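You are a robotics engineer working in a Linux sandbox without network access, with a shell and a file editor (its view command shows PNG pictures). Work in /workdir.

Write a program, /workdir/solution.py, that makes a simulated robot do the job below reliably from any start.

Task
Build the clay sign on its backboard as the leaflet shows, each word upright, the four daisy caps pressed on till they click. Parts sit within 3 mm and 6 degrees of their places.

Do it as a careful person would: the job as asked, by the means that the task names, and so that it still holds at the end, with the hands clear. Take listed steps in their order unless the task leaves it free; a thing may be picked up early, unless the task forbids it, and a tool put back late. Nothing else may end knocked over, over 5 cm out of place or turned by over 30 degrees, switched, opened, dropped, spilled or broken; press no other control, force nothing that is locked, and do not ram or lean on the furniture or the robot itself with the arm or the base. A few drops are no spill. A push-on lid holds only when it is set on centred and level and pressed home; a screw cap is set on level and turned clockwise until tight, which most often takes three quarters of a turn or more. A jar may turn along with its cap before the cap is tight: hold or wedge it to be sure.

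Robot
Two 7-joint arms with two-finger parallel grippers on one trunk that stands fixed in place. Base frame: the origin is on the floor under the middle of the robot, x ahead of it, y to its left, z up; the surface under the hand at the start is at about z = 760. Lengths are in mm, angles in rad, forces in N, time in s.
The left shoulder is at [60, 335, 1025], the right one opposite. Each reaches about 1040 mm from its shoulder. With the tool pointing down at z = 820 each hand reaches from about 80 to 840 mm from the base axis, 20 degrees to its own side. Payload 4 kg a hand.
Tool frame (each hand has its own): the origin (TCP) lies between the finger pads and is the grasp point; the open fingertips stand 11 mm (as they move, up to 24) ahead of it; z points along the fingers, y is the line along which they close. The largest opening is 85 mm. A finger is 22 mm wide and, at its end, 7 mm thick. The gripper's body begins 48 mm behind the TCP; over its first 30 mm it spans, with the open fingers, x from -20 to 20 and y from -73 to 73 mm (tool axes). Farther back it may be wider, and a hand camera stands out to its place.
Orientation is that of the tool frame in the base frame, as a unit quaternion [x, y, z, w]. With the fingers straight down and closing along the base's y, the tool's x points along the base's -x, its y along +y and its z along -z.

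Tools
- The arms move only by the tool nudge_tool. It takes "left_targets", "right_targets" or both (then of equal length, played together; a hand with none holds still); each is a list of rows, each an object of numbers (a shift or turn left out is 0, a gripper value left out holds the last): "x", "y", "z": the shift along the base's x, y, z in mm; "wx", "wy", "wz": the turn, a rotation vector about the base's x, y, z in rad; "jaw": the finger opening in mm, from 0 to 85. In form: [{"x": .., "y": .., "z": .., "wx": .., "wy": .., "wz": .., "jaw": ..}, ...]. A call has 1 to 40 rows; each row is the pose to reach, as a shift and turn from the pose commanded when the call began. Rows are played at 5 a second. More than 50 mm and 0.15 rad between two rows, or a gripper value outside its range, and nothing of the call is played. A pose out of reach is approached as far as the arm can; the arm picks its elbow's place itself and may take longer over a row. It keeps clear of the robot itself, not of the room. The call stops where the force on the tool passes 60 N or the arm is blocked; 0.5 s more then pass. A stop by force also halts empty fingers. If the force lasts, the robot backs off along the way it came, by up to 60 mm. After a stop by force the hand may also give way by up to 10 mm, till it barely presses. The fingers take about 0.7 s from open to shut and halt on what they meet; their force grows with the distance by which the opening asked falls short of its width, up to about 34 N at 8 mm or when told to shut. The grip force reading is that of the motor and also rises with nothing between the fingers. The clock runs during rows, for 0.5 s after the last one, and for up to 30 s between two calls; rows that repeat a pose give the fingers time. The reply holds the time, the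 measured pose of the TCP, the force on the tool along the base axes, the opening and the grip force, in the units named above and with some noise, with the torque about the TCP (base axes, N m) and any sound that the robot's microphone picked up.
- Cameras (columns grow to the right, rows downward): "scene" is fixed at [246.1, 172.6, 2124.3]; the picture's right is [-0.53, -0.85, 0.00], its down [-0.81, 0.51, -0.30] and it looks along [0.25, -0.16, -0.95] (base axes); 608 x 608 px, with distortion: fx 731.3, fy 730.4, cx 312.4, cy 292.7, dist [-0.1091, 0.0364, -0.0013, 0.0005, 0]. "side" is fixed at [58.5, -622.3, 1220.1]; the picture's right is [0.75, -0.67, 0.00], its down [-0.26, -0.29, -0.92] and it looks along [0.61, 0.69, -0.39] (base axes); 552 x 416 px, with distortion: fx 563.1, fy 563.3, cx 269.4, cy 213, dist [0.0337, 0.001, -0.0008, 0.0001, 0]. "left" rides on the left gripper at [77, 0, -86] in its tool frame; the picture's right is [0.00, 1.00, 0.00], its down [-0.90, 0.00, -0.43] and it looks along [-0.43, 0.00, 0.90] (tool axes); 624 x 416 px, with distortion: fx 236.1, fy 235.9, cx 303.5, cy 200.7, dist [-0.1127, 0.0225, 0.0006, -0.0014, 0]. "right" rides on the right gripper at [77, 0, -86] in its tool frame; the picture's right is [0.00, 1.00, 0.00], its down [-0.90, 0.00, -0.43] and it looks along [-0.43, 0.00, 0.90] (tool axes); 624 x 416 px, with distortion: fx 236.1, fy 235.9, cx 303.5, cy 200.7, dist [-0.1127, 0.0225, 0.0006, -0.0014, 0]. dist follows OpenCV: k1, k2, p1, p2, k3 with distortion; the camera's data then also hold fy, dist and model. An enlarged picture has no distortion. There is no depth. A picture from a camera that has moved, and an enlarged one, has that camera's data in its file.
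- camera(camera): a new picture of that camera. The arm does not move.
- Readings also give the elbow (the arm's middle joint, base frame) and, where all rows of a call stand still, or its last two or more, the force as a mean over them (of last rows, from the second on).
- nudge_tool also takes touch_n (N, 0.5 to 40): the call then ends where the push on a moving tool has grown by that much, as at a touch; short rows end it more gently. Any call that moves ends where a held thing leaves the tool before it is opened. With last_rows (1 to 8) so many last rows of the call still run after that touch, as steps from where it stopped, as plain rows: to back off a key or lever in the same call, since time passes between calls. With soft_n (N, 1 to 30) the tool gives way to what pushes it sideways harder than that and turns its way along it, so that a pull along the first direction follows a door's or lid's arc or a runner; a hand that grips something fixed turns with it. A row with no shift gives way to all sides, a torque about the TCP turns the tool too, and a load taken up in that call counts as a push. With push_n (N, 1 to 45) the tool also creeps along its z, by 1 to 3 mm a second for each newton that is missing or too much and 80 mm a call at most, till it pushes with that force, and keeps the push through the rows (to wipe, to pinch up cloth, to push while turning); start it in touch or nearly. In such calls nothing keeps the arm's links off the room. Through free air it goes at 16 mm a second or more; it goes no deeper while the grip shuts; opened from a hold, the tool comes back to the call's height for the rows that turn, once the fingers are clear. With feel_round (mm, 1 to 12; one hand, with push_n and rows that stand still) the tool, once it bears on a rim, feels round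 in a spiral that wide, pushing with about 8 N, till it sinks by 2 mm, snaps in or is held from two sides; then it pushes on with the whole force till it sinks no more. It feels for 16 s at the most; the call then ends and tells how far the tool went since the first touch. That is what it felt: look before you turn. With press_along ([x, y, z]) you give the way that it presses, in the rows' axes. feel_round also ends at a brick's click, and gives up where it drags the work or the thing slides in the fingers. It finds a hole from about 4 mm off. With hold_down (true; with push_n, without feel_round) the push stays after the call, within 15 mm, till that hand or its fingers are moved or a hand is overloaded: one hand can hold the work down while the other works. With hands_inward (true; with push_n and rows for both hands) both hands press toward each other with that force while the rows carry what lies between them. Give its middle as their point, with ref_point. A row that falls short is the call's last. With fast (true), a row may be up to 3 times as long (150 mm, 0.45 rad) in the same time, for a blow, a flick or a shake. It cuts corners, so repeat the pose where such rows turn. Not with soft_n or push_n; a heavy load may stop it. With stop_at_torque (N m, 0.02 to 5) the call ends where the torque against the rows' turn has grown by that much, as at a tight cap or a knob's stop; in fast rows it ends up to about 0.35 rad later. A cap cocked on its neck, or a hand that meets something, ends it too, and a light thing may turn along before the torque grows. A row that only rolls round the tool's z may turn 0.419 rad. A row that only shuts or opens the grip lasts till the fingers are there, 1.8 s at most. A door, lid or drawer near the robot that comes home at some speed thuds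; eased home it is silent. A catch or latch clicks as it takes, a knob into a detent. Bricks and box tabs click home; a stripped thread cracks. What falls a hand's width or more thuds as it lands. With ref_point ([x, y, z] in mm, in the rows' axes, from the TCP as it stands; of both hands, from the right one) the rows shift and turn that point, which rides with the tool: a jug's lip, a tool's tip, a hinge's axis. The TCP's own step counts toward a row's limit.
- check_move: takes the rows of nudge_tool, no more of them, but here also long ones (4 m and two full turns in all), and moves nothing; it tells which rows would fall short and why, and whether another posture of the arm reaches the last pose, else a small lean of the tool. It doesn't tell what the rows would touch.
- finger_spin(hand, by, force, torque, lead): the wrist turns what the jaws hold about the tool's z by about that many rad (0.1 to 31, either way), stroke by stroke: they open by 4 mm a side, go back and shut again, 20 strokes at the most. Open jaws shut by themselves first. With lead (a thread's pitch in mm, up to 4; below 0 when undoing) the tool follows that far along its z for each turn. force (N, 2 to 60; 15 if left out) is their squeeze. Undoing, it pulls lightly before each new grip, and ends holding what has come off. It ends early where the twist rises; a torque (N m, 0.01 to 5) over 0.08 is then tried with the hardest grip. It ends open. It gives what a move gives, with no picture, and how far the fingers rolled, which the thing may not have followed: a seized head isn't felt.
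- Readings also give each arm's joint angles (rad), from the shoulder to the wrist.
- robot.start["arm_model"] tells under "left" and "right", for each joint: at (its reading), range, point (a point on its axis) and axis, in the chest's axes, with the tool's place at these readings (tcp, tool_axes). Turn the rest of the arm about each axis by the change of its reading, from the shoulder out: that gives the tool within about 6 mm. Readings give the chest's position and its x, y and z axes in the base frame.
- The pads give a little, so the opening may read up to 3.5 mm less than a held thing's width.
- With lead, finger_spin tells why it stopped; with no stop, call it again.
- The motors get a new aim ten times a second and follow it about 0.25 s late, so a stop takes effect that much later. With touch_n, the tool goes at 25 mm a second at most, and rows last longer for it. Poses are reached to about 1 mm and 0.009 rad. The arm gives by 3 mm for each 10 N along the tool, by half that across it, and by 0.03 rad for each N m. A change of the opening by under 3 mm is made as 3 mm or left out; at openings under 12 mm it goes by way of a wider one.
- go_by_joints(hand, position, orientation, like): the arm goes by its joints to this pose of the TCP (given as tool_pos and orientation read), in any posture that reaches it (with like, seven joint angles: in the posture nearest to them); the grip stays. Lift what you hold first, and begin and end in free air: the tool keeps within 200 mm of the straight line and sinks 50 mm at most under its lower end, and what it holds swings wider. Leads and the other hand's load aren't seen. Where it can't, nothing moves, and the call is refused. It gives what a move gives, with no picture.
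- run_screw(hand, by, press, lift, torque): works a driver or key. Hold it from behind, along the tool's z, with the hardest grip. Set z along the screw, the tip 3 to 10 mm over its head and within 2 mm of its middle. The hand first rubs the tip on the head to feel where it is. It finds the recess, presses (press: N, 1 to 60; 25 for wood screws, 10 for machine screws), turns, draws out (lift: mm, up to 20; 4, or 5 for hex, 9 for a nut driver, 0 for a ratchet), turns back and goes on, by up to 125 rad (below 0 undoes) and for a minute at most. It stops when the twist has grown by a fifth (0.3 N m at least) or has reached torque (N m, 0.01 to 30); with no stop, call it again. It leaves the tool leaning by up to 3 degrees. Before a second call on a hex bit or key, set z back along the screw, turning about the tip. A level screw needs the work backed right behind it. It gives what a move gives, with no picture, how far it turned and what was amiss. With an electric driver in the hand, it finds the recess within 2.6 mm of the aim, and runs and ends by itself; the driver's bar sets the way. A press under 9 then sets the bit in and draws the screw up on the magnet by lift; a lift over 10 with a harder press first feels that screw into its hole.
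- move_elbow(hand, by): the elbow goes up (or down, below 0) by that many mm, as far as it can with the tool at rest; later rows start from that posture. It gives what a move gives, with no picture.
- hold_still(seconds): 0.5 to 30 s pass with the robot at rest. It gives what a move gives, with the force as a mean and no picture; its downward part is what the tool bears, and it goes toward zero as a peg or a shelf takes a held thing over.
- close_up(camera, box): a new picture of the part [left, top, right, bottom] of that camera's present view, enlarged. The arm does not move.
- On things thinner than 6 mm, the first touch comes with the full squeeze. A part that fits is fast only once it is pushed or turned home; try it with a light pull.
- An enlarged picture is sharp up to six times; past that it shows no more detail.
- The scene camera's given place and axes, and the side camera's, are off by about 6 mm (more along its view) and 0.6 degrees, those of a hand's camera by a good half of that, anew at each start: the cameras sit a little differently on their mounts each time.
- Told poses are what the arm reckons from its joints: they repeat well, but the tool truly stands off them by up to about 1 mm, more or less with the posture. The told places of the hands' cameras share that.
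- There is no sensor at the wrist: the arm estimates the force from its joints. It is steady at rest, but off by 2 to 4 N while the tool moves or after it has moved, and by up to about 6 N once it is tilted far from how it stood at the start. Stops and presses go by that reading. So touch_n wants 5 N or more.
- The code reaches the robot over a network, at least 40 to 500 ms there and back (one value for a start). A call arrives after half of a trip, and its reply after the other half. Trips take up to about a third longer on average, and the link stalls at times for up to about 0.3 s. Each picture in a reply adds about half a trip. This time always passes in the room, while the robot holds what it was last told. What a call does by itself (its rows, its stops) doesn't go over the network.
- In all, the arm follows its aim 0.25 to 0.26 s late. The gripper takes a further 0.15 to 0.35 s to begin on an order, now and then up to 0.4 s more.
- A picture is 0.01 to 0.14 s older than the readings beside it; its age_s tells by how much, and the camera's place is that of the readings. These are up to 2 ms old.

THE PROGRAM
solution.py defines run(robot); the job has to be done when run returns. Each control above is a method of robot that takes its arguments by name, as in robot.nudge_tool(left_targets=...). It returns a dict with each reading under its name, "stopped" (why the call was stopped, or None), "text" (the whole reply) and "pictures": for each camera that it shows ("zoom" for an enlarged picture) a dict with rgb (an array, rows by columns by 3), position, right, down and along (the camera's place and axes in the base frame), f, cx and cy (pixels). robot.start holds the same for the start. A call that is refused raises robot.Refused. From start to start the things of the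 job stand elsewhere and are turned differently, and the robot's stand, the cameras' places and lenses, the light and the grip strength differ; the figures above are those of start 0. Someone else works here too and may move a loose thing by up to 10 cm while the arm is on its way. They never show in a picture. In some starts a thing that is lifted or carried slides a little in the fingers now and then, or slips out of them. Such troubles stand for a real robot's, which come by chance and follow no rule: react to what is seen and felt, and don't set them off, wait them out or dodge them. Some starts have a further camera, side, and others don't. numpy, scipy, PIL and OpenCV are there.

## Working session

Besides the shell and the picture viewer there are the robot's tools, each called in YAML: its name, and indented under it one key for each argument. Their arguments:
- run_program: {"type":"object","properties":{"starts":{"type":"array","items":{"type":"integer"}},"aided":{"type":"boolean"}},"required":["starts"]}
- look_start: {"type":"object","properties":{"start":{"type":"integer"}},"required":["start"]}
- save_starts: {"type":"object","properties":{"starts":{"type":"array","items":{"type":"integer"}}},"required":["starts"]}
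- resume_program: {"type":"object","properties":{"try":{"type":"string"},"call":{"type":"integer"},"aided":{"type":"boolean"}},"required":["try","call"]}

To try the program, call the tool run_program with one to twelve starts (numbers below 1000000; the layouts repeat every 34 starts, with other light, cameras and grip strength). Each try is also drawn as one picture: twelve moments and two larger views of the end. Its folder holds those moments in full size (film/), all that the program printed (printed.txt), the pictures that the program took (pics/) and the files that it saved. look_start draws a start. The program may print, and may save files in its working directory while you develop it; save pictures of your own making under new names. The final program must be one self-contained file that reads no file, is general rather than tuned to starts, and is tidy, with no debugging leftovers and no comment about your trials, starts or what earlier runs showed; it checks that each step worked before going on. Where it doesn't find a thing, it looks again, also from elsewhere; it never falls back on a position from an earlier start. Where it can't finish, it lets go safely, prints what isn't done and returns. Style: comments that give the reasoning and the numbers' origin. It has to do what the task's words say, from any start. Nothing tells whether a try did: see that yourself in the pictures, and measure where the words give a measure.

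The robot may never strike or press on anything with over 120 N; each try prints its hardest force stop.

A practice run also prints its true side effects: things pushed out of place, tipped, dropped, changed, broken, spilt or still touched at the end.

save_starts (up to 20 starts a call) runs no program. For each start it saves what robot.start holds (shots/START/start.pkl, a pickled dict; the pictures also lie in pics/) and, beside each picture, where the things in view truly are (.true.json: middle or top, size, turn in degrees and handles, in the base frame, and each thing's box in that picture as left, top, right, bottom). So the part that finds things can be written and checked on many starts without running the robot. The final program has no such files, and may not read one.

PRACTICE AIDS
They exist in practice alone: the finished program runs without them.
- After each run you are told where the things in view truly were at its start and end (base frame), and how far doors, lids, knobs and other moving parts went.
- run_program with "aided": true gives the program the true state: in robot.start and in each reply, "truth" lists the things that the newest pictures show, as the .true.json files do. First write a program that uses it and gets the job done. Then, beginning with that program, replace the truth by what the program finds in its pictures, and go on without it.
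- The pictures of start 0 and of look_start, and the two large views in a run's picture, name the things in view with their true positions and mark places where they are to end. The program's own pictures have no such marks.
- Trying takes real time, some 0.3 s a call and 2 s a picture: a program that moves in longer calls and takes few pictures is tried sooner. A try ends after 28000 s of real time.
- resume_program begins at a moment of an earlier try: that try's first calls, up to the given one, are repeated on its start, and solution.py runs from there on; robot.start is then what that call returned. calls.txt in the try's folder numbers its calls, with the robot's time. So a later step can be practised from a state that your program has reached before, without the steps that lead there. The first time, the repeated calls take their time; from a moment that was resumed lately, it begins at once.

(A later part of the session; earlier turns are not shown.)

```bash
cd /workdir; cat dev/p7_arm.py; sed -n 1,200p dev/p8_bench.py
```

```text
# ---------------------------------------------------------------------------------------------
# The arms
# ---------------------------------------------------------------------------------------------

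class Unfinished(Exception):
    """The job cannot be carried on; the text says why."""


class Setback(Exception):
    """A step failed in a way that a fresh look and another try may mend."""


ROW_SHIFT, ROW_TURN, MOST_ROWS = 45.0, 0.14, 40  # just under nudge_tool's limits
TOUCH = 6.0  # N; the least that stands clear of the force estimate's drift


class Arm:
    """One arm with its gripper and camera.  Both share the latest readings and sounds heard."""

    def __init__(self, robot, name, readings, sounds):
        self.robot, self.name, self.readings, self.sounds = robot, name, readings, sounds
        self.side = 1 if name == 'left' else -1
        model = robot.start['arm_model'][name]
        shoulder, elbow, wrist = np.array(model['point'])[[1, 3, 5]]
        self.shoulder = (np.array(readings['chest position'])
                         + shoulder @ np.array(readings['chest axes']))
        self.upper_arm = np.linalg.norm(elbow - shoulder)
        self.forearm = np.linalg.norm(wrist - elbow)
        self.hand_length = np.linalg.norm(model['tcp'] - wrist)
        # The last centimetres of stretch leave the elbow too straight to steer well.
        self.reach = self.upper_arm + self.forearm - 14
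        self.aim = self.tool  # rows count from the commanded pose, so that is tracked here
        self.first_view = View(robot.start['pictures'][name], self.tool, self.gap)
        self.mount = inverse(self.tool) @ self.first_view.told
        self.correction = np.eye(4)
        self.cover = None  # the work board's cover as this camera last showed it
        self.shunned = []  # poses that failed; others are preferred from then on

    @property
    def tool(self):
        rotation = Rotation.from_quat(self.readings[self.name + '_orientation']).as_matrix()
        return pose(self.readings[self.name + '_tool_pos'], rotation)

    @property
    def gap(self):
        return self.readings[self.name + '_finger_gap']

    # -- what the joints allow

    def posture(self, tool):
        """Stretch of the arm, bend of the wrist and its roll, with the elbow straight up.

        The roll counts from where the camera faces the elbow, which is the last joint's stop.
        """
        span = tool[:3, 3] - self.hand_length * tool[:3, 2] - self.shoulder
        stretch = np.linalg.norm(span)
        along = span / stretch
        foot = (self.upper_arm ** 2 - self.forearm ** 2 + stretch ** 2) / (2 * stretch)
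        rise = np.sqrt(max(self.upper_arm ** 2 - foot ** 2, 0))
        forearm = unit((stretch - foot) * along - rise * unit(Z - along * along[2]))
        x, y, z = forearm @ tool[:3, :3]
        # The elbow leans outward, which carries the stop some 30 degrees past zero.
        roll = (self.side * np.arctan2(-y, -x) + 30 * DEG) % (2 * np.pi) - 30 * DEG
        return stretch, np.arccos(np.clip(z, -1, 1)), roll

    def strain(self, tool):
        """0 for an easy pose, about 1 near a joint's limit, infinite past it."""
        stretch, bend, roll = self.posture(tool)
        if not (290 < stretch < self.reach and 0.35 < bend < 1.92 and -5 * DEG < roll < 300 * DEG):
            return np.inf
        failures = sum(np.linalg.norm(tool[:2, 3] - failed[:2, 3]) < 20
                       and np.abs(tool[:3, :3] - failed[:3, :3]).max() < 0.2
                       for failed in self.shunned)
        return (max(0, (stretch - self.reach) / 50 + 1) ** 2 + max(0, (bend - 1.7) / 0.22) ** 2
                + max(0, 1 - roll / (30 * DEG)) ** 2 + max(0, roll / (60 * DEG) - 4) ** 2
                + 3 * failures)

    def heading(self, tool):
        """The tool's turn about the vertical, counted so that it never passes the wrist's stop,
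        and its lean as a level rotation vector."""
        lean = turn_onto(-Z, tool[:3, 2])
        upright = lean.T @ tool[:3, :3] @ FINGERS_DOWN
        span = tool[:3, 3] - self.hand_length * tool[:3, 2] - self.shoulder
        near = np.arctan2(span[1], span[0]) + self.side * self.posture(tool)[2]
        return near + wrap(np.arctan2(upright[1, 0], upright[0, 0]) - near), turn_of(lean)

    # -- moving

    def note(self, reply):
        self.readings.update((key, value) for key, value in reply.items() if key != 'pictures')
        self.sounds.append(str(reply.get('heard')))
        return reply

    def play(self, poses, jaw=None, **options):
        """Plays poses as rows.  Returns the last reply; a stop ends the list."""
        while poses:
            rows = []
            for goal in poses[:MOST_ROWS]:
                twist = twist_between(self.aim, goal)
                # A rotation vector turns over at half a turn, so a call stays short of that.
                if rows and np.linalg.norm(twist[3:]) > 2.8:
                    break
                rows.append(dict(zip(('x', 'y', 'z', 'wx', 'wy', 'wz'), map(float, twist))))
                if jaw is not None:
                    rows[-1]['jaw'] = float(np.clip(jaw, 0, WIDEST))
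            reply = self.note(self.robot.nudge_tool(**{self.name + '_targets': rows}, **options))
            self.aim, poses = poses[len(rows) - 1], poses[len(rows):]
            # After a stop, a push or a row out of reach, the commanded pose is where the tool is.
            miss = twist_between(self.aim, self.tool)
            if reply['stopped'] or 'push_n' in options or np.linalg.norm(miss[:3]) > 3:
                self.aim = shifted(self.aim, miss[:3])
            if np.linalg.norm(miss[3:]) > 0.02:
                self.aim = self.tool
            if reply['stopped']:
                break
        return reply

    def move(self, *waypoints, step=ROW_SHIFT, rest=0, **options):
        """Goes straight through the waypoints in rows of at most step, then rests some rows."""
        poses, here = [], self.aim
        for goal in waypoints:
            twist = twist_between(here, goal)
            count = max(1, int(np.ceil(max(np.linalg.norm(twist[:3]) / step,
                                           np.linalg.norm(twist[3:]) / ROW_TURN))))
            poses += [twisted(here, twist * k / count) for k in range(1, count + 1)]
            here = goal
        return self.play(poses + [here] * rest, **options)

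    def lower(self, goal, slowly=10.0):
        """Goes down to a pose by touch, the last stretch slowly.  Returns the height left."""
        near = shifted(goal, slowly * Z)
        if self.aim[2, 3] < near[2, 3] + 2 or not self.move(near, step=5, touch_n=TOUCH)['stopped']:
            self.move(goal, step=1.5, rest=1, touch_n=TOUCH)
        NOTE('lower', self.name, 'left', self.tool[2, 3] - goal[2, 3], self.readings['stopped'], self.readings[self.name + '_contact_force'], (self.tool - goal)[:2, 3])
        return self.tool[2, 3] - goal[2, 3]

    def rise(self, height):
        goal = shifted(self.aim, height * Z)
        self.move(goal, step=12)
        if self.tool[2, 3] < goal[2, 3] - 3:  # after a push the arm has first had to unbend
            self.move(goal, step=12)

    def go_upright(self, goal):
        """Goes by the joints to a pose, with the elbow up and the wrist on its usual branch."""
        span = goal[:3, 3] - self.shoulder
        like = [-self.side * np.arctan2(span[1], span[0]), 0.4, 0, 1.5, 0, 1.2,
                np.pi - self.posture(goal)[2]]
        try:
            self.note(self.robot.go_by_joints(
                hand=self.name, position=goal[:3, 3].tolist(), like=list(map(float, like)),
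                orientation=Rotation.from_matrix(goal[:3, :3]).as_quat().tolist()))
        except self.robot.Refused:
            return False
        arrived = np.linalg.norm(self.tool[:3, 3] - goal[:3, 3]) < 3
        self.aim = goal if arrived else self.tool
        return arrived

    def grip(self, jaw):
        """Sets the opening and waits for the fingers, which start late and take up to 0.7 s."""
        return self.play([self.aim] * 4, jaw=jaw)

    # -- looking

    def look_round(self):
        picture = self.robot.camera(camera=self.name)['pictures'][self.name]
        return View(picture, self.tool, self.gap, self.correction)

    def look(self, points):
        """An enlarged picture that takes in the points, as far as the camera's view does."""
        whole = self.first_view
        camera = self.tool @ self.mount @ self.correction
        local = apply(inverse(camera), points)
        # Far outside the picture the lens model folds back, so such points are drawn in first.
        local[:, :2] = np.clip(local[:, :2] / np.maximum(local[:, 2:], 1), -1.4, 1.4)
        local[:, 2] = 1
        pixels = whole.project(apply(whole.camera, local))
        low, high = np.maximum(pixels.min(0), 0), np.minimum(pixels.max(0), whole.size)
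        half = np.maximum((high - low) / 2, whole.size / 12)  # sharp up to six times
        middle = np.clip((low + high) / 2, half, whole.size - half)
        box = [int(round(v)) for v in (*(middle - half), *(middle + half))]
        picture = self.robot.close_up(camera=self.name, box=box)['pictures']['zoom']
        return View(picture, self.tool, self.gap, self.correction)


def tool_pose(position, yaw, lean=(0, 0, 0)):
    """The tool pointing down, turned by yaw from camera-toward-the-robot, then leant."""
    return pose(position, turn(lean) @ turn(Z * yaw) @ FINGERS_DOWN)


# ---------------------------------------------------------------------------------------------
# The bench: what stands where, and how the hands get about and look at it
# ---------------------------------------------------------------------------------------------

class Seat:
    """The place of one part on the backboard, and the height of what that part goes onto."""

    def __init__(self, name, model, x, y, entry, base=0.0, yaw=0.0):
        self.name, self.model, self.entry = name, model, entry - base
        self.local = pose((x, y, base + model.half[2]), turn(Z * yaw))
        self.filled = False

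    def is_met(self, local, slack=1):
        """Whether a pose on the backboard is this seat's, a little within the task's limits."""
        if self.model is CAP:
            angle = angle_between(local[:3, 2], Z)
        else:
            angle = min(np.linalg.norm(twist_between(self.local, local @ symmetry)[3:])
                        for symmetry in self.model.symmetries)
        return max(np.linalg.norm((local - self.local)[:3, 3]) / 2.8, angle / (5.5 * DEG)) < slack


def leaflet_steps():
    """The leaflet's steps in order; the seats within a step may be filled in any order."""
    board, rows = BACKBOARD, ((-1, 'lower'), (1, 'upper'))
    return ([[Seat(row + ' long strip', LONG_STRIP, 0, y * board.ROW, board.TALL_PIN)
              for y, row in rows],
             [Seat('short strip %d' % number, SHORT_STRIP, x, 0, board.SHORT_PIN, yaw=np.pi / 2)
              for number, x in enumerate(board.columns, 1)]]
            + [[Seat(tile.name, tile, x * board.PITCH, 0, Strip.THICKNESS)]
               for x, tile in zip((-1, 0, 1), TILES)]
            + [[Seat('%s %s cap' % (row, end), CAP, x, y * board.ROW, board.TALL_PIN,
                     base=Strip.THICKNESS)
                for y, row in rows for x, end in zip(board.columns[[0, 3]], ('left', 'right'))]])


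# Where a part is to lie in the tool frame for its three pictures: two from the sides, 48 degrees
# apart, and one from nearer.  The later sets keep the hand farther from the leaflet.
INSPECTIONS = ([(60, 75, 85), (60, -75, 85), (-5, 0, 60)],
               [(10, 60, 85), (10, -60, 85), (45, 0, 85)],
               [(-10, 45, 90), (-10, -45, 90), (-40, 0, 70)])
SURE = 0.55  # the least share of confirmed edges for a measured pose to be trusted


class Bench:
    """The robot at its table, with what it knows of the things there."""

    def __init__(self, robot):
        readings = {key: value for key, value in robot.start.items() if key != 'pictures'}
        self.sounds = []
        self.arms = [Arm(robot, name, readings, self.sounds) for name in ('left', 'right')]
        self.first_views = [arm.first_view for arm in self.arms]
        self.mat = self.board = self.leaflet = None
        self.steps = leaflet_steps()
        self.seats = sum(self.steps, [])
        self.parts = []  # the loose ones
        self.mirages = []  # sightings that a close look did not bear out

    def other(self, arm):
        return self.arms[arm is self.arms[0]]

    def nearer_arm(self, point):
        return min(self.arms, key=lambda arm: np.linalg.norm(point - arm.shoulder))

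    @property
    def clicked(self):
        return any('snap' in sound or 'click' in sound for sound in self.sounds)

    @property
    def table_z(self):
        return self.mat[2, 3] - 2 * MAT.half[2]

    @property
    def cruise_z(self):
        """Whatever travels stays above this: a cap standing loose on a tall pin, and a margin."""
        return self.board[2, 3] + BACKBOARD.TALL_PIN + CAP.BODY + CAP.RELIEF + 5

    # -- what is in the way

    def fitted(self, but=None, kind=object):
        return [seat.model.solid.moved(self.board @ seat.local) for seat in self.seats
                if seat.filled and seat is not but and isinstance(seat.model, kind)]

    def lookalikes(self, kind=object):
        """What might be mistaken for a loose part of a kind."""
        return ([LEAFLET.solid.moved(self.leaflet)] + self.fitted(kind=kind)
                + [hanger.moved(self.board) for hanger in BACKBOARD.hangers])

    def grounds(self):
        return [Solid.between((0, -2000, self.table_z - 100), (2000, 2000, self.table_z)),
                MAT.solid.moved(self.mat)]

    def sign(self):
        return [solid.moved(self.board) for solid in BACKBOARD.solids] + self.fitted()

    def obstacles(self, but):
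        """What stands on table and work board, but for one loose part."""
        # The leaflet is counted 2 mm nearer than it was seen: that is how far off it may be.
        return ([LEAFLET.solid.moved(self.leaflet @ pose(-2 * Y))] + self.sign()
                + [part.solid for part in self.parts if part is not but])

    def on_sign(self, part):
        return (np.abs(apply(inverse(self.board), part.position)) < BACKBOARD.half + 10)[:2].all()

    # -- getting about

    def from_leaflet(self, points):
        """How far the points stay in front of the leaflet."""
        return LEAFLET.solid.moved(self.leaflet).distance(points).min()

    def travel(self, arm, goal, load=None, jaw=None, rest=1):
        """Goes to a pose, or above it at cruising height, keeping off the leaflet and in reach.

        load: points of a held part in the tool frame.
        """
        # Open fingers are the wider, shut ones the longer.
        points = np.vstack([gripper_points(round(gap)) for gap in (arm.gap, jaw) if gap is not None]
                           + ([] if load is None else [load]))
        start = arm.aim
        (yaw_from, lean_from), (yaw_to, lean_to) = arm.heading(start), arm.heading(goal)
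        run = goal[:3, 3] - start[:3, 3]
        swing = abs(yaw_to - yaw_from) + np.linalg.norm(lean_to - lean_from)
        count = int(np.ceil(max(np.linalg.norm(run) / 42, swing / 0.13, 1)))
        away = self.leaflet[:3, :3] @ -Y
        room = min([12] + [self.from_leaflet(apply(end, points)) for end in (start, goal)])
        path = []
        for share in np.arange(count + 1) / count:
            tool = tool_pose(start[:3, 3] + run * share, yaw_from + (yaw_to - yaw_from) * share,
                             lean_from + (lean_to - lean_from) * share)
            tool[2, 3] += max(0, self.cruise_z - apply(tool, points)[:, 2].min())
            for _ in range(40 if 0 < share < 1 else 0):
                if (self.from_leaflet(apply(tool, points)) >= room - 0.1
                        and arm.posture(tool)[0] < arm.reach + 2):
                    break
                tool = shifted(tool, 5 * away)
            if share > 0 or tool[2, 3] > start[2, 3] + 1:
                path.append(tool)
        stopped = arm.move(*path, jaw=jaw, rest=rest)['stopped']
        if stopped:
            raise Setback('the %s hand was %s' % (arm.name, stopped))
        miss = twist_between(path[-1], arm.tool)
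        if np.linalg.norm(miss[:3]) > 6 or np.linalg.norm(miss[3:]) > 0.05:
            arm.shunned.append(goal)
            raise Setback('the %s hand fell short' % arm.name)

    def waiting_pose(self, arm):
        """High up at the arm's own side, where the other arm has the whole bench to itself."""
        return tool_pose((430, 500 * arm.side, TABLE_Z + 270), 110 * DEG * arm.side)

    def park(self, arm):
        waiting = self.waiting_pose(arm)
        if np.linalg.norm(arm.aim[:3, 3] - waiting[:3, 3]) > 30:
            self.travel(arm, waiting, rest=0)

    def reach(self, arm, goal, **options):
        """Like travel, but first sends the other hand out of the way."""
        self.park(self.other(arm))
        self.travel(arm, goal, **options)

    # -- looking

    def viewpoints(self, arm, point, offsets, rolls=None):
        """Tool poses of one orientation that have the point at each offset in the tool frame."""
        outward = unit((point - arm.shoulder) * (1, 1, 0))
        yaw_now = arm.heading(arm.aim)[0]
        yaws = np.arctan2(outward[1], outward[0]) + arm.side * DEG * np.asarray(
            range(0, 300, 15) if rolls is None else rolls)
        options = []
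        for lean, yaw in itertools.product(np.arange(0, 45, 8) * DEG, yaws):
            rotation = tool_pose(point, yaw, lean * cross(outward, Z))[:3, :3]
            tools = [pose(point - rotation @ offset, rotation) for offset in offsets]
            cost = max(map(arm.strain, tools))
            if cost < np.inf:
                options.append((cost + 3 * lean + 0.3 * abs(yaw - yaw_now), tools))
        points = gripper_points(WIDEST)
        for _, tools in sorted(options, key=lambda option: option[0]):
            if min(self.from_leaflet(apply(tool, points)) for tool in tools) > 12:
                return tools
        return []

    def look(self, arm, points):
        view = arm.look(points)
        corners = apply(self.mat, [-MAT.half * (1, 1, 0), MAT.half * (1, 1, 0)])
        grid = level_grid(corners.min(0) + 8, corners.max(0) - 8, self.mat[2, 3], 3.0)
        view.cover = cover_colour(view, grid, 60)
        if view.cover is None:
            view.cover = arm.cover
        arm.cover = view.cover
        return view

    def look_at(self, arm, point, offsets, radius, rolls=None):
        """Pictures of a round patch of the bench, one for each offset of it in the tool frame."""
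        views = []
        for tool in self.viewpoints(arm, point, offsets, rolls):
            self.reach(arm, tool, jaw=WIDEST, rest=2)
            views.append(self.look(arm, point + radius * spokes(16)))
        return views

    def overview(self, arm, across=165, along=(-110, 90)):
```

```bash
cd /workdir; sed -n 201,400p dev/p8_bench.py; cat dev/p9_plan.py
```

```text
        """Wide pictures of the work board's half on the arm's side, camera toward the robot."""
        return sum((self.look_at(arm, apply(self.mat, (-across * arm.side, y, 0)), [(10, 0, 215)],
                                 260, (0, 10, 20)) for y in along), [])

    def close_views(self, point, radius, count=3, arm=None):
        """Pictures of a patch from close by, by the given hand or else the nearer one."""
        arm = arm or self.nearer_arm(point)
        return next(filter(None, (self.look_at(hand, point, offsets[:count], radius)
                                  for hand in (arm, self.other(arm))
                                  for offsets in INSPECTIONS)), [])

    def doubts(self, part):
        return sum(other.model is part.model and np.linalg.norm(other.position - part.position) < 15
                   for other in self.mirages)

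    def list_parts(self, views, thorough=False):
        """Notes as many loose parts of each kind as are missing from the sign, the surest first.

        Large parts go first and then hide what they cover, lest a piece of one pass for a small
        one.  A thorough search looks farther round the work board, and on top of fitted parts.
        """
        self.parts, supports = [], self.grounds() + self.sign()
        missing = [seat.model for seat in self.seats if not seat.filled]
        for kind in (LONG_STRIP, TILES[0], SHORT_STRIP, CAP):
            if not any(type(model) is type(kind) for model in missing):
                continue
            hidden_by = (self.lookalikes(type(kind) if thorough else object)
                         + [part.solid for part in self.parts])
            found = []
            for view in views:
                sight = view.camera[:3, 2]
                middle = view.eye + sight * (self.mat[2, 3] - view.eye[2]) / sight[2]
                found += sightings(view, kind, middle, 270, supports, hidden_by)
                if thorough:
                    found += sightings(view, kind, self.board[:3, 3] + 12 * Z, 150, supports,
                                       hidden_by)
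            for _, part in sorted(found, key=lambda pair: (self.doubts(pair[1]), -pair[0])):
                off_mat = (np.abs(apply(inverse(self.mat), part.position)) - MAT.half)[:2].max()
                if (part.model in missing and off_mat < (260 if thorough else 130)
                        and all(other.solid.distance(part.position) > 4 for other in self.parts)):
                    missing.remove(part.model)
                    self.parts.append(part)
        NOTE('parts', thorough, *['%s%s' % (p.model.name[:3], p.position.round()) for p in self.parts])

    def survey(self, model):
        """Finds the loose parts anew, and thoroughly if one of this kind seems to be missing."""
        arms = sorted(self.arms, key=lambda arm: arm.aim[2, 3])
        views = sum(map(self.overview, arms), [])
        self.find_backboard(views)
        self.list_parts(views)
        if (sum(part.model is model and not self.doubts(part) for part in self.parts)
                < sum(seat.model is model and not seat.filled for seat in self.seats)):
            for arm in reversed(arms):
                views += self.overview(arm, 20, (-40, 130)) + self.overview(arm, 330, (-150, 130))
            self.list_parts(views, thorough=True)

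    def sight_backboard(self, views, hidden_by):
        """The backboard's pose as these views have it, or None; it lies loose and may shift."""
        def refined(guess):
            return fit(BACKBOARD, guess, views, (2,) + FINE, (1, 1, 0.3, 1e-3, 1e-3, 0.004),
                       hidden_by)

        board, score = refined(self.board)
        moved, moved_score = max(
            (refined(fit(BACKBOARD, self.board, views, reaches, ON_ITS_LEVEL, hidden_by)[0])
             for reaches in (COARSE, WIDE)), key=lambda pair: pair[1])
        NOTE('board', score, moved_score, twist_between(self.board, board)[[0, 1, 2, 5]] * (1, 1, 1, 57), twist_between(self.board, moved)[[0, 1, 5]] * (1, 1, 57))
        if moved_score > max(score + 0.1, SURE):
            board, score = moved, moved_score
        # Up to a millimetre is how much the two hands' cameras disagree.
        if score > SURE and np.linalg.norm((board - self.board)[:2, 3]) > 1:
            self.board = self.levelled(board)
        return board if score > 0.4 else None

    def levelled(self, board):
        """A new pose of the backboard, at the height that is known by touch."""
        return pose((*board[:2, 3], self.board[2, 3]),
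                    turn(Z * np.arctan2(board[1, 0], board[0, 0])))

    def find_backboard(self, views):
        """Checks the backboard's place in wide views, and finds it again if it was moved."""
        if self.sight_backboard(views, self.fitted()) is None:
            boards = find_boards(views)
            if boards is None:
                raise Setback('the backboard is not to be seen')
            self.board = self.levelled(boards[1])

    def inspect(self, part):
        """Measures a roughly known part from close by."""
        model = part.model
        views = self.close_views(part.position, np.linalg.norm(model.half) + 32)
        place, score = measure(model, views, part.position, self.lookalikes(type(model)))
        NOTE('inspect', model.name, part.position, score, place is not None and (place[:3, 3], place[:3, 2]))
        if score < SURE:
            self.mirages.append(part)
            raise Setback('no %s lies where one was seen' % model.name)
        part.place, part.doubt = place, 1.0

    def shows_seated(self, seat, views):
        """Whether the views show the seat's part in its place."""
        target = self.board @ seat.local
        board = self.sight_backboard(views, self.fitted() + [seat.model.solid.moved(target)])
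        if board is None:
            return False
        # Between its neighbours a part shows only its face, which says little about its tilt.
        place, score = fit(seat.model, board @ seat.local, views, COARSE,
                           (5, 5, 5, 0.015, 0.015, 0.1), self.fitted(but=seat))
        NOTE('seated', seat.name, score, twist_between(board @ seat.local, place) * (1, 1, 1, 57, 57, 57))
        return score > 0.45 and seat.is_met(inverse(board) @ place)

    def check(self, seat, arm=None):
        """Looks at a seat from both sides; a doubtful answer is checked with the other hand."""
        point, radius = apply(self.board, seat.local[:3, 3]), np.linalg.norm(seat.model.half) + 40
        arm = arm or self.nearer_arm(point)
        return (self.shows_seated(seat, self.close_views(point, radius, 2, arm))
                or self.shows_seated(seat, self.close_views(point, radius, 3, self.other(arm))))

    # -- setting up

    def find_boards(self):
        """Finds work board and backboard roughly, from above the table's front edge."""
        for x, y, height in ((430, 190, 350), (400, 270, 420), (520, 170, 400)):
            if self.first_views:
                views, self.first_views = self.first_views, None
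            else:
                for arm in self.arms:
                    arm.go_upright(tool_pose((x, y * arm.side, TABLE_Z + height), 0))
                views = [arm.look_round() for arm in self.arms]
            boards = find_boards(views)
            if boards:
                self.mat, self.board = boards
                # Until it has been seen, the leaflet is taken to stand right behind the mat.
                self.leaflet = self.mat @ pose((0, MAT.half[1], -2 * MAT.half[2]))
                for arm, view in zip(self.arms, views):
                    arm.cover = view.cover
                return
        raise Unfinished('the backboard was not found')

    def calibrate(self, arm):
        """Touches the backboard for its height and calibrates the hand's camera on it.

        Returns wide views of the arm's side of the bench, which take part in that.
        """
        pockets = apply(self.board, [(x * BACKBOARD.PITCH, 0, 0) for x in (-1, 1)])
        spot = min(pockets, key=lambda pocket: np.linalg.norm(pocket - arm.shoulder))
        views = self.look_at(arm, spot, [(20, 0, 90)], 130, (130,))
        views += self.look_at(arm, spot, [(20, 0, 90)], 130, (220,))
        views += self.look_at(arm, spot, [(20, -70, 110), (20, 70, 110)], 130, (40,))
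        if len(views) < 3:
            raise Unfinished('the backboard is out of the %s hand\'s reach' % arm.name)
        arm.correction, board = calibrate(views, self.board)
        spot = apply(board, apply(inverse(self.board), spot))
        above = self.viewpoints(arm, spot, [(0, 0, fingertip(0) + 12)], (40,))[0]
        self.travel(arm, above, jaw=0, rest=4)
        if not 3 < arm.lower(shifted(above, -22 * Z), 20) < 18:
            raise Setback('the backboard is not at the height where it was seen')
        board[2, 3] = apply(arm.tool, gripper_points(0))[:, 2].min()
        self.mat[2, 3] = board[2, 3] - 2 * BACKBOARD.half[2]
        wide = self.overview(arm)
        arm.correction, self.board = calibrate(views + wide, board)
        NOTE('calibrated', arm.correction[:3, 3], turn_of(arm.correction[:3, :3]) / DEG, self.board[:3, 3], np.array([fit(BACKBOARD, self.board, [view], FINE, FIXED)[1] for view in views + wide]))
        if min(fit(BACKBOARD, self.board, [view], FINE, FIXED)[1] for view in views + wide) < 0.4:
            arm.correction = np.eye(4)
            raise Setback('the pictures of the backboard do not agree')
        return wide

    def set_up(self):
        self.find_boards()
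        for arm in self.arms:
            # The arms may start with elbow or wrist turned the other way round.
            arm.go_upright(self.waiting_pose(arm))
        views = sum(map(self.calibrate, self.arms), [])
        self.mat, _ = fit(MAT, self.mat, views, WIDE + COARSE, ON_ITS_LEVEL)
        leaflet = find_leaflet(views, self.mat)
        if leaflet is not None:
            self.leaflet = leaflet
        self.list_parts(views)

    def clear_hands(self):
        """Lifts both hands off the bench and sends them to their waiting poses."""
        for arm in sorted(self.arms, key=lambda arm: arm.aim[2, 3]):
            try:
                self.park(arm)
            except Setback:
                # A move by the joints may sag by 50 mm, so it begins well above everything.
                arm.rise(max(0, TABLE_Z + 220 - arm.aim[2, 3]))
                arm.go_upright(self.waiting_pose(arm))

# ---------------------------------------------------------------------------------------------
# Choosing how to take a part and where to put it
# ---------------------------------------------------------------------------------------------

LEAST_ROOM = 0.8  # between gripper and anything else; all last approaches are made by touch
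STEEPEST = 62 * DEG  # lean of the tool at which the wrist comes down to the parts' height
STOPOVER = 7.0  # cost of setting a part down on the way, in the units of Arm.strain
OPEN_BY = 6.0  # how far the fingers open to let go


class Hold:
    """One way for a part to lie between the pads.

    yaw turns the part about its z, pitch turns the tool about the line along which it closes,
    aside is the part's middle along the tool's x, and past how far the tips reach beyond it.
    """

    def __init__(self, model, yaw, pitch, aside, past):
        self.model, self.pitch = model, pitch
        frame = turn(Z * yaw)
        length, half_width, height = np.abs(frame) @ model.half
        self.width = round(2 * half_width)
        rotation = (frame @ turn(Y * pitch) @ FINGERS_DOWN).T
        self.place = pose((aside, 0, fingertip(self.width) - past), rotation)
        # The face that a pad presses on; on a cap it is a line.
        length = 0.5 if model is CAP else length
        u, v = np.meshgrid(spaced(2 * length, 1), spaced(2 * height, 0.5))
        face = apply(self.place, np.c_[u.ravel(), 0 * u.ravel(), v.ravel()] @ frame.T)
        covered = (np.abs(face[:, 0]) < PAD_HALF_WIDTH) & (face[:, 2] < fingertip(self.width))
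        # How deep the pads cover that face, in mm; 7 mm hold all that is asked of them.
        self.depth = covered.sum() * 0.5 / min(u.shape[1], 2 * PAD_HALF_WIDTH)
        self.deepest = np.ptp(v.ravel()[covered]) + 0.5 if covered.any() else 0.0
        self.cost = 0.1 * max(0, 7 - self.depth) ** 2 + 0.1 * abs(past - 2)
        self.seating_cost = 0.4 * max(0, 7 - self.depth) ** 2  # a pin can tip a loosely held part
        # A long strip is held a little off its middle, so that the camera sees its near end well.
        self.cost += 0.06 * abs(aside + (7 if model is LONG_STRIP else 0))


@functools.lru_cache(maxsize=None)
def holds(model):
    """The holds of a kind of part, in groups that differ only by a shift in the pads."""
    slight = [-22, -15, -7, 0, 7, 15, 22]
    steep = slight + [-60, -52, -45, -37, -30, 30, 37, 45, 52, 60]
    if model is CAP:
        turns = [(0, pitch) for pitch in steep + [180 - pitch for pitch in steep] + [-90, 90]]
    elif model is SHORT_STRIP:
        turns = [(0, pitch) for pitch in steep] + [(90, pitch) for pitch in steep + [75, -75]]
    else:
        turns = itertools.product([0] if model is LONG_STRIP else [0, 90, 180, 270], steep)
    asides = range(-21, 22, 7) if model is LONG_STRIP else range(-8, 9, 2)
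    groups = [[Hold(model, yaw * DEG, wrap(pitch * DEG), aside, past)
               for aside in asides for past in np.arange(-4, 5.1, 1.0)] for yaw, pitch in turns]
    return [sorted((hold for hold in group if hold.depth >= 1.8), key=lambda hold: hold.cost)
            for group in groups]


def lean_of(tool):
    return angle_between(tool[:3, 2], -Z)


def regrips_left(model, place):
    """How many more stopovers a part needs once it has been let go in this attitude, and how
    far it tips over as it settles; None where it is not sure which way it would settle.

    The limits lie well inside the angles at which each part would topple onto another face.
    """
    tilt = angle_between(place[:3, 2], Z)
    if model is CAP:
        rests = ((0, 31), (90, 16), (180, 16))
    elif model is SHORT_STRIP and abs(place[2, 0]) < 0.1:
        tilt, rests = min(tilt, np.pi - tilt), ((0, 31), (90, 8))
    else:
        tilt, rests = tilt if model in TILES else min(tilt, np.pi - tilt), ((0, 3),)
    for regrips, (rest, limit) in enumerate(rests):
        if abs(tilt - rest * DEG) < limit * DEG:
            return regrips, abs(tilt - rest * DEG)
    return None


def cheapest_first(options):
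    return sorted((option for option in options if option[0] < np.inf), key=lambda o: o[0])


class Plan:
    """The hand that takes a part, its pose and opening then, and the part's pose when let go.

    seat is None for a stopover on the work board.
    """

    def __init__(self, part, arm, hold, tool, opening, goal, seat):
        self.part, self.arm, self.hold, self.tool, self.opening = part, arm, hold, tool, opening
        self.goal, self.seat = goal, seat


class Planner:
    """Finds the cheapest hand, hold and goal for one part, by branch and bound."""

    def __init__(self, bench, part, seats):
        self.bench, self.part, self.model, self.seats = bench, part, part.model, seats
        self.grounds, self.obstacles = bench.grounds(), bench.obstacles(but=part)
        self.outline = self.model.solid.surface(5)
        self.spots = {arm: self.stopover_spots(arm) for arm in bench.arms}

    def stopover_spots(self, arm):
        """Roomy spots on the work board that this hand, and one that reaches a seat, get to."""
        bench = self.bench
        along, across = np.meshgrid(np.arange(-270, 271, 15.0), np.arange(-120, 121, 15.0))
        spots = apply(bench.mat, np.c_[along.ravel(), across.ravel(), np.full(along.size, 5)])
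        room = np.min([solid.distance(spots) for solid in self.obstacles], 0)
        room -= self.model.half[:2].min() if self.model is LONG_STRIP else self.model.half[0]

        def stretch(hand, points):
            wrist = points + Z * (hand.hand_length + fingertip(0))
            return np.maximum(0, (np.linalg.norm(wrist - hand.shoulder, axis=-1)
                                  - hand.reach) / 80 + 1) ** 2

        seats = np.array([apply(bench.board, seat.local[:3, 3]) for seat in self.seats or bench.seats])
        onward = np.min([stretch(hand, spots) + stretch(hand, seats).min()
                         for hand in bench.arms], 0)
        # Room for a leaning hand, and a rim far enough that nothing rolls off.
        cost = (onward + stretch(arm, spots) + (np.maximum(0, 60 - room) / 25) ** 2
                + np.maximum(0, 50 - (MAT.half[:2] - np.abs(np.c_[along.ravel(),
                                                                  across.ravel()])).min(1)) / 20)
        chosen = []
        for index in np.argsort(cost):
            if room[index] > 12 and all(np.linalg.norm(spots[index] - spot) > 50
                                        for _, spot in chosen):
                chosen.append((cost[index], spots[index]))
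        return [(0.3 * cost, spot) for cost, spot in chosen[:2]]

    def picks(self, arm, hold, rolls):
        """(cost, part's pose as the pads will square it, lift), cheapest first.

        A roll lets the tool lean across the part, which buys reach; as the pads close, the part
        tips into line over its lower edge, and its middle rises by lift.
        """
        options, to_tool = [], inverse(hold.place)
        for symmetry in self.model.symmetries:
            place = self.part.place @ symmetry
            if lean_of(place @ to_tool) > STEEPEST + 15 * DEG:
                continue
            for roll in rolls:
                lift = hold.width / 2 * np.sin(abs(roll) * DEG)
                rolled = twisted(place, np.r_[0, 0, lift, (place @ to_tool)[:3, 0] * roll * DEG])
                tool = rolled @ to_tool
                if lift < 3 and lean_of(tool) < STEEPEST:
                    cost = arm.strain(tool) + lean_of(tool) ** 2 + 1.2 * lift + 0.04 * abs(roll)
                    options.append((cost, rolled, lift))
        return cheapest_first(options)

    def seatings(self, arm, hold):
        """(cost, part's pose when it is let go, seat), cheapest first."""
        options, to_tool = [], inverse(hold.place)
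        for seat, symmetry in itertools.product(self.seats, self.model.symmetries):
            goal = self.bench.board @ seat.local @ symmetry
            if lean_of(goal @ to_tool) < 23 * DEG:
                above = shifted(goal @ to_tool, Z * (seat.entry + 10))
                options.append((arm.strain(above) + (hold.pitch / (15 * DEG)) ** 2, goal, seat))
        return cheapest_first(options)

    def stopovers(self, arm, hold):
        """Like seatings, for setting the part down on the work board; there is no seat."""
        options, to_tool = [], inverse(hold.place)
        for pitch in np.arange(-60, 61, 7.5) * DEG:
            attitude = pose(rotation=turn(Y * pitch) @ FINGERS_DOWN @ hold.place[:3, :3])
            settling = regrips_left(self.model, attitude)
            if settling is None:
                continue
            regrips, tip = settling
            height = self.bench.mat[2, 3] - apply(attitude, self.outline)[:, 2].min()
            for (spot_cost, spot), yaw in itertools.product(self.spots[arm], range(0, 360, 30)):
                heading = turn(Z * yaw * DEG)
                goal = pose((*spot[:2], height), heading) @ attitude
                cost = (STOPOVER * (1 + regrips) + spot_cost + arm.strain(goal @ to_tool)
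                        + pitch ** 2 + 4 * tip ** 2)
                if regrips == 1:
                    # The next grip leans the other way, which the wrist allows only sideways.
                    cost += 4 * (unit((spot - arm.shoulder) * (1, 1, 0)) @ heading[:, 0]) ** 2
                options.append((cost, goal, None))
        return cheapest_first(options)

    def room(self, tool, gap, opened=None, enough=3.0):
        return clearance(apply(tool, gripper_points(gap, opened)), self.grounds + self.obstacles,
                         enough)

    def best_pick(self, hold, picks, limit):
        best = None
        for cost, place, lift in picks:
            if cost >= limit:
                break
            tool = place @ inverse(hold.place)
            # The higher pad has to catch the part's upper edge, whose height is known to 1 mm.
            catch = hold.deepest - 2 * lift
            shut = self.room(tool, hold.width) if catch >= 2 else 0
            for spare, extra in ((12, 0), (7, 0.7)) if shut >= LEAST_ROOM else ():
                room = min(shut, self.room(tool, hold.width + spare))
                total = cost + extra + 0.5 * max(0, 2 - room) + max(0, 4.5 - catch) ** 2
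                if room >= LEAST_ROOM and total < limit:
                    limit, best = total, (total, tool, hold.width + spare)
        return best

    def best_goal(self, hold, goals, limit):
        best = None
        for cost, goal, seat in goals:
            if cost >= limit:
                break
            if seat is None and clearance(apply(goal, self.outline), self.obstacles, 8) < 8:
                continue
            tool = goal @ inverse(hold.place)
            # Where the fingertips would touch down first, the part is let go a little higher.
            for drop in (0, 1, 2) if seat else (0, 1, 2, 3, 4):
                total = cost + 0.25 * drop + 0.1 * drop ** 2
                if total < limit and self.room(shifted(tool, Z * drop), hold.width,
                                               hold.width + OPEN_BY, 1.0) >= LEAST_ROOM:
                    limit, best = total, (total, shifted(goal, Z * drop), seat)
        return best

    def plan(self):
        branches = []
        for arm, group in itertools.product(self.bench.arms, filter(None, holds(self.model))):
            # After a roll of more than a few degrees the part may sit askew in the pads, which
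            # does for a stopover but not for a seat.
            for to_seat, roll in ((True, 4), (False, 16)):
                picks = self.picks(arm, group[0], range(-roll, roll + 1, 4))
                goals = picks and (self.seatings if to_seat else self.stopovers)(arm, group[0])
                for hold in group if goals else ():
                    cost = hold.cost + to_seat * hold.seating_cost
                    branches.append((cost + picks[0][0] + goals[0][0], cost, arm, hold, picks, goals))
        limit, best = 5 * STOPOVER, None
        for bound, cost, arm, hold, picks, goals in cheapest_first(branches):
            if bound >= limit - 0.2:
                break
            pick = self.best_pick(hold, picks, limit - cost - goals[0][0])
            goal = pick and self.best_goal(hold, goals, limit - cost - pick[0])
            if goal:
                limit = cost + pick[0] + goal[0]
                best = Plan(self.part, arm, hold, *pick[1:], *goal[1:])
                best.cost = limit  # NOTE(
        return best
```

```bash
cd /workdir; cat dev/p9z_job.py; cat dev/z_spy.py; cat dev/brief.sh dev/show.sh
```

```text
# ---------------------------------------------------------------------------------------------
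# Handling one part
# ---------------------------------------------------------------------------------------------

SQUEEZE = 8.0  # asking this much less than a part's width gives the full grip
# Spreads of a held part's pose in the tool frame: as it was gripped, and after a slide.
AS_GRIPPED, SLID = (2, 0.7, 0.6, 0.02, 0.02, 0.02), (5, 0.7, 4, 0.02, 0.2, 0.02)


def surroundings(model, place, margin):
    """Points round a part, for a picture to take in."""
    return apply(place, Solid(pose(), model.half + margin).surface(20))


def press_home(bench, arm, cap):
    """Presses a cap with the shut fingers, harder step by step, until it clicks.

    The pads can't do it from the sides: the cap slides up between them.  Returns False if no
    cap was met at the height where one should stand.
    """
    top = np.r_[cap[:2, 3], bench.board[2, 3] + Strip.THICKNESS + CAP.BODY + CAP.RELIEF]
    options = [(hand, tool) for hand in (arm, bench.other(arm))
               for tool in bench.viewpoints(hand, top, [(0, 0, fingertip(0))])]
    if not options:
        return False
    arm, tool = min(options, key=lambda option: round(lean_of(option[1]), 2))
    bench.reach(arm, tool, jaw=0, rest=6)
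    # Until it clicks, a cap stands about 1.5 mm proud; on the pin's tip it would be 8.
    is_there = -2.5 < arm.lower(shifted(tool, -3 * Z)) - 3 < 4.5
    # Push fits take 5 to 45 N; a last 5 mm against the arm's give add 9 N to spare.
    for force in (15, 25, 35, 45, None):
        if bench.clicked or not is_there:
            break
        if force:
            arm.play([arm.aim] * 8, push_n=force)
        else:
            arm.move(shifted(arm.aim, -5 * Z), step=1, rest=3)
        NOTE('press', force, arm.tool[2, 3] - tool[2, 3], arm.readings[arm.name + '_contact_force'], bench.clicked)
    arm.rise(25)
    return is_there


def make_sure(bench, arm, seat, place):
    """Presses home the part that has come to a seat, if it is a cap, and looks how it sits."""
    if seat.model is not CAP or bench.clicked or press_home(bench, arm, place):
        seat.filled = seat.model is CAP and bench.clicked
        # The look also tells whether the backboard has been pushed along.
        seat.filled |= bench.check(seat, arm)
    if not seat.filled:
        raise Setback('the %s is not home' % seat.name)


class Handling:
    """Carries out a plan: takes the part, and sets it on its seat or down for a new grip."""

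    def __init__(self, bench, plan):
        self.bench, self.plan = bench, plan
        self.part, self.model, self.arm, self.seat = plan.part, plan.part.model, plan.arm, plan.seat
        self.held = plan.hold.place  # the part's pose in the tool frame
        self.origin = None  # the part's pose when it was taken; None while the hand is empty

    @property
    def place(self):
        return self.arm.tool @ self.held

    @property
    def holding(self):
        """The pads give by up to 3.5 mm; empty fingers go on to the opening asked."""
        return self.origin is not None and self.arm.gap > self.plan.hold.width - 4.5

    def take(self):
        bench, arm, plan, part = self.bench, self.arm, self.plan, self.part
        bench.reach(arm, shifted(plan.tool, 20 * Z), jaw=plan.opening, rest=4)
        # A last look, since someone may have moved the part while the hand was on its way.
        view = bench.look(arm, surroundings(self.model, part.place, 12))
        place, score = fit(self.model, part.place, [view], (2, 1.5) + FINE,
                           (1, 1, 0.2, 0.01, 0.01, 0.01), bench.fitted())
        NOTE('pre-grasp', score, twist_between(part.place, place)[:3])
        if score < 0.5:
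            raise Setback('the %s has been moved' % self.model.name)
        tool = shifted(plan.tool, (place[:3, 3] - part.position) * (1, 1, 0))
        left = arm.lower(tool)
        if left > 2.5:
            arm.shunned.append(tool)
            raise Setback('the fingers met something beside the %s' % self.model.name)
        if left > 1:  # the tips are on the ground, and they advance as they close
            arm.rise(1)
        arm.grip(plan.hold.width - SQUEEZE)
        NOTE('gripped', arm.gap, plan.hold.width)
        self.origin = tool @ plan.hold.place
        # The pads centre the part between them; along them it stays where it was.
        offset = (inverse(arm.tool) @ self.origin - plan.hold.place)[:3, 3]
        self.held = shifted(plan.hold.place, offset * (1, 0, 1))
        if not self.holding or arm.gap > plan.hold.width + 2:
            arm.shunned.append(tool)
            self.let_go(plan.opening)
            raise Setback('the fingers did not close on the %s' % self.model.name)
        bench.parts.remove(part)

    def carry(self, place):
        """Brings the part above a pose, at cruising height."""
        self.bench.travel(self.arm, shifted(place, 20 * Z) @ inverse(self.held), rest=3,
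                          load=apply(self.held, self.model.solid.surface(8)))
        if not self.holding:
            raise Setback('the %s slipped out' % self.model.name)

    def let_go(self, opening=None):
        self.arm.grip(opening or self.plan.hold.width + OPEN_BY)
        self.origin = None
        self.arm.rise(30)

    def set_down(self, place):
        self.carry(place)
        self.arm.lower(place @ inverse(self.held), 14)
        self.part.place, self.part.doubt = self.place, 5
        self.let_go()
        self.bench.parts.insert(0, self.part)

    def put_back(self):
        """Returns the part to where it lay or, failing that, lowers it where it is."""
        try:
            self.set_down(self.origin)
        except Setback:
            if self.holding:
                self.arm.lower(shifted(self.arm.aim, Z * (self.bench.table_z - self.place[2, 3])))
                self.let_go()

    def sight(self):
        """Measures the held part and the backboard in one picture, so that the errors of arm
        and camera fall out between the two.  Returns the backboard's pose."""
        bench, model, tool = self.bench, self.model, self.arm.tool
        view = bench.look(self.arm, np.vstack([
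            surroundings(model, self.place, 10),
            surroundings(model, bench.board @ self.seat.local, 30)]))
        place, score = fit(model, self.place, [view], COARSE, AS_GRIPPED, axes=tool[:3, :3])
        guesses = [tool @ twisted(self.held, np.array([x, 0, 1, 0, pitch * DEG, 0]))
                   for x in (-10, -5, 0, 5, 10) for pitch in (-18, -6, 0, 6, 18)]
        slid, slid_score = best_fit(model, guesses, [view], COARSE, SLID, expected=self.place,
                                    axes=tool[:3, :3])
        NOTE('sight', score, twist_between(self.held, inverse(tool) @ place) * (1, 1, 1, 57, 57, 57), slid_score, twist_between(self.held, inverse(tool) @ slid) * (1, 1, 1, 57, 57, 57))
        # One picture says little about depth, but a part doesn't slide upward.
        if slid_score > score + 0.1 and slid[2, 3] < self.place[2, 3] + 2.5:
            place, score = slid, slid_score
        if score < 0.45:
            raise Setback('the %s has shifted in the fingers' % model.name)
        self.held = inverse(tool) @ place
        board = bench.sight_backboard([view], bench.fitted() + [model.solid.moved(place)])
        if board is None:
            raise Setback('the backboard is not where it was')
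        return board

    def line_up(self, place):
        """Steers the part to a pose.  Commands take effect in steps of about 1 mm and 0.009 rad,
        so it may take a few to come within the 1 mm of play that the holes leave."""
        arm, ends = self.arm, np.outer((-1, 1), X * self.model.half[0])
        for _ in range(4):
            miss = np.linalg.norm((apply(self.place, ends) - apply(place, ends))[:, :2], axis=1)
            NOTE('line-up', miss)
            if miss.max() < 0.7:
                break
            arm.aim = arm.tool
            arm.move(place @ inverse(self.held), rest=1)

    def insert(self, goal, may_feel):
        """One try at setting the part onto its seat.  Returns whether it went in."""
        arm, entry = self.arm, self.seat.entry
        tool = goal @ inverse(self.held)
        arm.move(pose((*tool[:2, 3], arm.aim[2, 3]), tool[:3, :3]), step=10)
        if arm.lower(shifted(tool, Z * (entry + 3)), 0) > 2 or not self.holding:
            return False
        self.line_up(shifted(goal, Z * (entry + 3)))
        left = arm.lower(shifted(arm.aim, -Z * (entry + 3)), entry + 3)
        # Halfway down a part has gone in at both ends, even if it hangs askew in the pads.
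        if left > entry / 2 and self.holding and may_feel:
            arm.play([arm.aim] * 2, push_n=8, feel_round=3, press_along=[0, 0, -1])
            left = arm.tool[2, 3] - tool[2, 3]
            NOTE('felt', left, arm.readings['stopped'])
        return left < entry / 2 and self.holding

    def install(self):
        bench, arm, seat = self.bench, self.arm, self.seat
        on_board = inverse(bench.board) @ self.plan.goal
        bench.sounds.clear()
        for attempt in range(3):
            self.carry(shifted(bench.board @ on_board, Z * 10))
            # Feeling round is for one pin; a long strip is first given a second look.
            if self.insert(self.sight() @ on_board, attempt > 0 or self.model is not LONG_STRIP):
                break
        else:
            arm.shunned.append(self.plan.goal @ inverse(self.plan.hold.place))
            raise Setback('the %s does not go in' % seat.name)
        place = self.place
        self.let_go()
        make_sure(bench, arm, seat, place)

    def carry_out(self):
        try:
            self.take()
            if self.seat:
                self.install()
            else:
                self.set_down(self.plan.goal)
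        finally:
            if self.holding:
                self.put_back()


# ---------------------------------------------------------------------------------------------
# The job
# ---------------------------------------------------------------------------------------------

MOST_TURNS, MOST_SETBACKS = 70, 20  # 13 parts with a few stopovers each, and room for mishaps


def next_part(bench, model):
    """The part to handle next, measured from close by."""
    if not any(part.model is model for part in bench.parts):
        raise Setback('no %s is in sight' % model.name)
    # What lies on the sign is in the way.  A near long strip is in the way of a far one.
    part = min((part for part in bench.parts if part.model is model or bench.on_sign(part)),
               key=lambda part: (bench.doubts(part), not bench.on_sign(part),
                                 part.position[0] if model is LONG_STRIP else 0))
    bench.inspect(part)
    return part


def plan_for(bench, part, seats):
    """A plan that brings the part to one of the seats, or nearer to that."""
    plan = Planner(bench, part, seats).plan()
    outline = part.solid.surface(5)
    gaps = {other: other.solid.distance(outline).min() for other in bench.parts if other is not part}
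    if plan is None and gaps and min(gaps.values()) < 40:
        # Its nearest neighbour may only seem too near; if it truly is, it has to make way.
        neighbour = min(gaps, key=gaps.get)
        bench.inspect(neighbour)
        plan = Planner(bench, part, seats).plan() or Planner(bench, neighbour, []).plan()
    if plan is None:
        bench.mirages.append(part)
        raise Setback('no hand can take the %s' % part.model.name)
    NOTE('PLAN', plan.part.model.name, plan.arm.name, 'pitch', plan.hold.pitch / DEG, 'lean', lean_of(plan.tool) / DEG, plan.hold.place[:3, 3], 'depth', plan.hold.depth, plan.seat.name if plan.seat else plan.goal[:3, 3], 'cost', plan.cost)
    return plan


def advance(bench, seats):
    """Handles one part toward filling the seats, which are all for one kind of part."""
    part = next_part(bench, seats[0].model)
    seats = [seat for seat in seats if seat.model is part.model]
    for seat in seats:
        # A part may have fallen into its seat, and a cap lifted off its pin may lift the sign.
        if seat.is_met(inverse(bench.board) @ part.place, slack=2 if part.model is CAP else 1):
            bench.parts.remove(part)
            bench.sounds.clear()
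            return make_sure(bench, bench.nearer_arm(part.position), seat, part.place)
    Handling(bench, plan_for(bench, part, seats)).carry_out()


def look_over(bench):
    """Checks the finished sign in one sweep, and from close by whatever looks amiss."""
    for arm in sorted(bench.arms, key=lambda arm: arm.aim[2, 3]):
        views = bench.close_views(apply(bench.board, -X * arm.side * 60), 100, 2, arm)
        for seat in bench.seats:
            if seat.local[0, 3] * arm.side < (1 if arm.side > 0 else -1):
                seat.filled = bench.shows_seated(seat, views) or bench.check(seat)


def build(bench):
    """Fills the seats in the leaflet's order; after any setback it looks afresh and goes on."""
    setbacks, is_set_up, stale = 0, False, False
    for _ in range(MOST_TURNS):
        steps = [[seat for seat in step if not seat.filled] for step in bench.steps]
        seats = next(filter(None, steps), None)
        try:
            if not is_set_up:
                bench.set_up()
                is_set_up = True
            elif not seats:
                look_over(bench)
                if all(seat.filled for seat in bench.seats):
                    return
                raise Setback('a part has left its place')
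            else:
                if stale:
                    bench.survey(seats[0].model)
                    stale = False
                advance(bench, seats)
        except Setback as setback:
            print('Setback: %s.' % setback)
            NOTE('SETBACK', setback)
            setbacks, stale = setbacks + 1, is_set_up
            if setbacks == MOST_SETBACKS:
                break
            bench.clear_hands()
    raise Unfinished('too many tries have failed')


def run(robot):
    bench = Bench(robot)
    try:
        build(bench)
    except (Unfinished, robot.Refused) as reason:
        print('Stopped: %s.' % reason)
    if bench.board is not None:
        bench.clear_hands()
    missing = [seat.name for seat in bench.seats if not seat.filled]
    print('Not done: %s.' % ', '.join(missing) if missing else 'The sign is finished.')

# ---- dev harness: logs calls and keeps replies for offline replay
import pickle as _pickle, time as _time, traceback as _tb
_job_run = run
_benches = []
_init = Bench.__init__
def _registering(self, robot):
    _init(self, robot); _benches.append(self)
Bench.__init__ = _registering
class _Spy:
    def __init__(s, robot):
        s._r = robot; s.start = robot.start; s.Refused = robot.Refused
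        s.log = open('log.txt', 'w'); s.out = open('replies.pkl', 'wb'); s.n = 0
        _pickle.dump(('start', {}, robot.start), s.out)
    def __getattr__(s, name):
        def call(**k):
            s.n += 1
            brief = {a: ((len(v), {q: round(w, 3) for q, w in v[-1].items()}) if a.endswith('_targets') else v) for a, v in k.items()}
            s.log.write('#%d %s %s\n' % (s.n, name, brief))
            try:
                r = getattr(s._r, name)(**k)
            except s.Refused as e:
                s.log.write('   REFUSED %s\n' % e); s.log.flush(); _pickle.dump((name, k, str(e)), s.out); raise
            if name == 'close_up' and _benches:
                b = _benches[-1]
                k = dict(k, state=dict(mat=b.mat, board=b.board, leaflet=b.leaflet, corr={a.name: a.correction for a in b.arms}, cover={a.name: a.cover for a in b.arms},
                                       filled=[x.filled for x in b.seats], parts=[(p.model.name, p.place, p.doubt) for p in b.parts]))
            _pickle.dump((name, k, r), s.out); s.out.flush()
            if name not in ('close_up', 'camera'):
                hand = k.get('hand') or ('left' if 'left_targets' in k else 'right')
                lines = [l for l in r['text'].split('\n') if not l.startswith(('left_', 'right_', 'chest', 'truth', 'left joints', 'right joints'))]
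                s.log.write('   %s | %s\n' % (' '.join('%s' % r.get(hand + '_' + q) for q in ('tool_pos', 'contact_force', 'moment', 'finger_gap', 'gripper_force', 'joint angles')), ' / '.join(lines)))
            s.log.flush()
            return r
        return call
def run(robot):
    np.set_printoptions(precision=2, suppress=True, linewidth=200)
    spy = _Spy(robot)
    import builtins
    def note(*a):
        spy.log.write('>> ' + ' '.join('%.2f' % x if isinstance(x, (float, np.floating)) else str(x) for x in a) + '\n'); spy.log.flush()
    builtins.NOTE = note
    _job_run(spy)
#!/bin/bash
# anomalies of a run
for r in "$@"; do echo "== $r $(grep -o 'clock: [0-9.]*' $r/log.txt | tail -1) calls $(grep -c '^#' $r/log.txt)"
grep -n '^>>' $r/log.txt | sed 's/stopped in row.*tool got/TOUCH/' | awk '
/SETBACK|felt|stray/ {print; next}
$2=="lower" && $5+0>2.2 && NR>4 && !(prev ~ /lower/ ) {print}
$2=="sight" && $3+0<0.65 {print}
$2=="board" && $3+0<0.6 {print}
$2=="inspect" && $0 ~ /\] 0\.[0-7][0-9] / {print}
$2=="pre-grasp" && $3+0<0.8 {print}
$2=="seated" && $0 ~ / 0\.[0-6][0-9] \[/ {print}
{prev=$0}' | cut -c1-180; done
#!/bin/bash
sed -n "$2,$3p" runs/$1/log.txt | sed 's/stopped in row.*tool got/TOUCH/; s/the commanded pose.*measured one//' | awk '/^#/{n=$1} /^>>/ || /went since/ {print n, $0}' | sed 's/   \(\[[^]]*\]\).*clock/   \1/' | cut -c1-190; echo
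```

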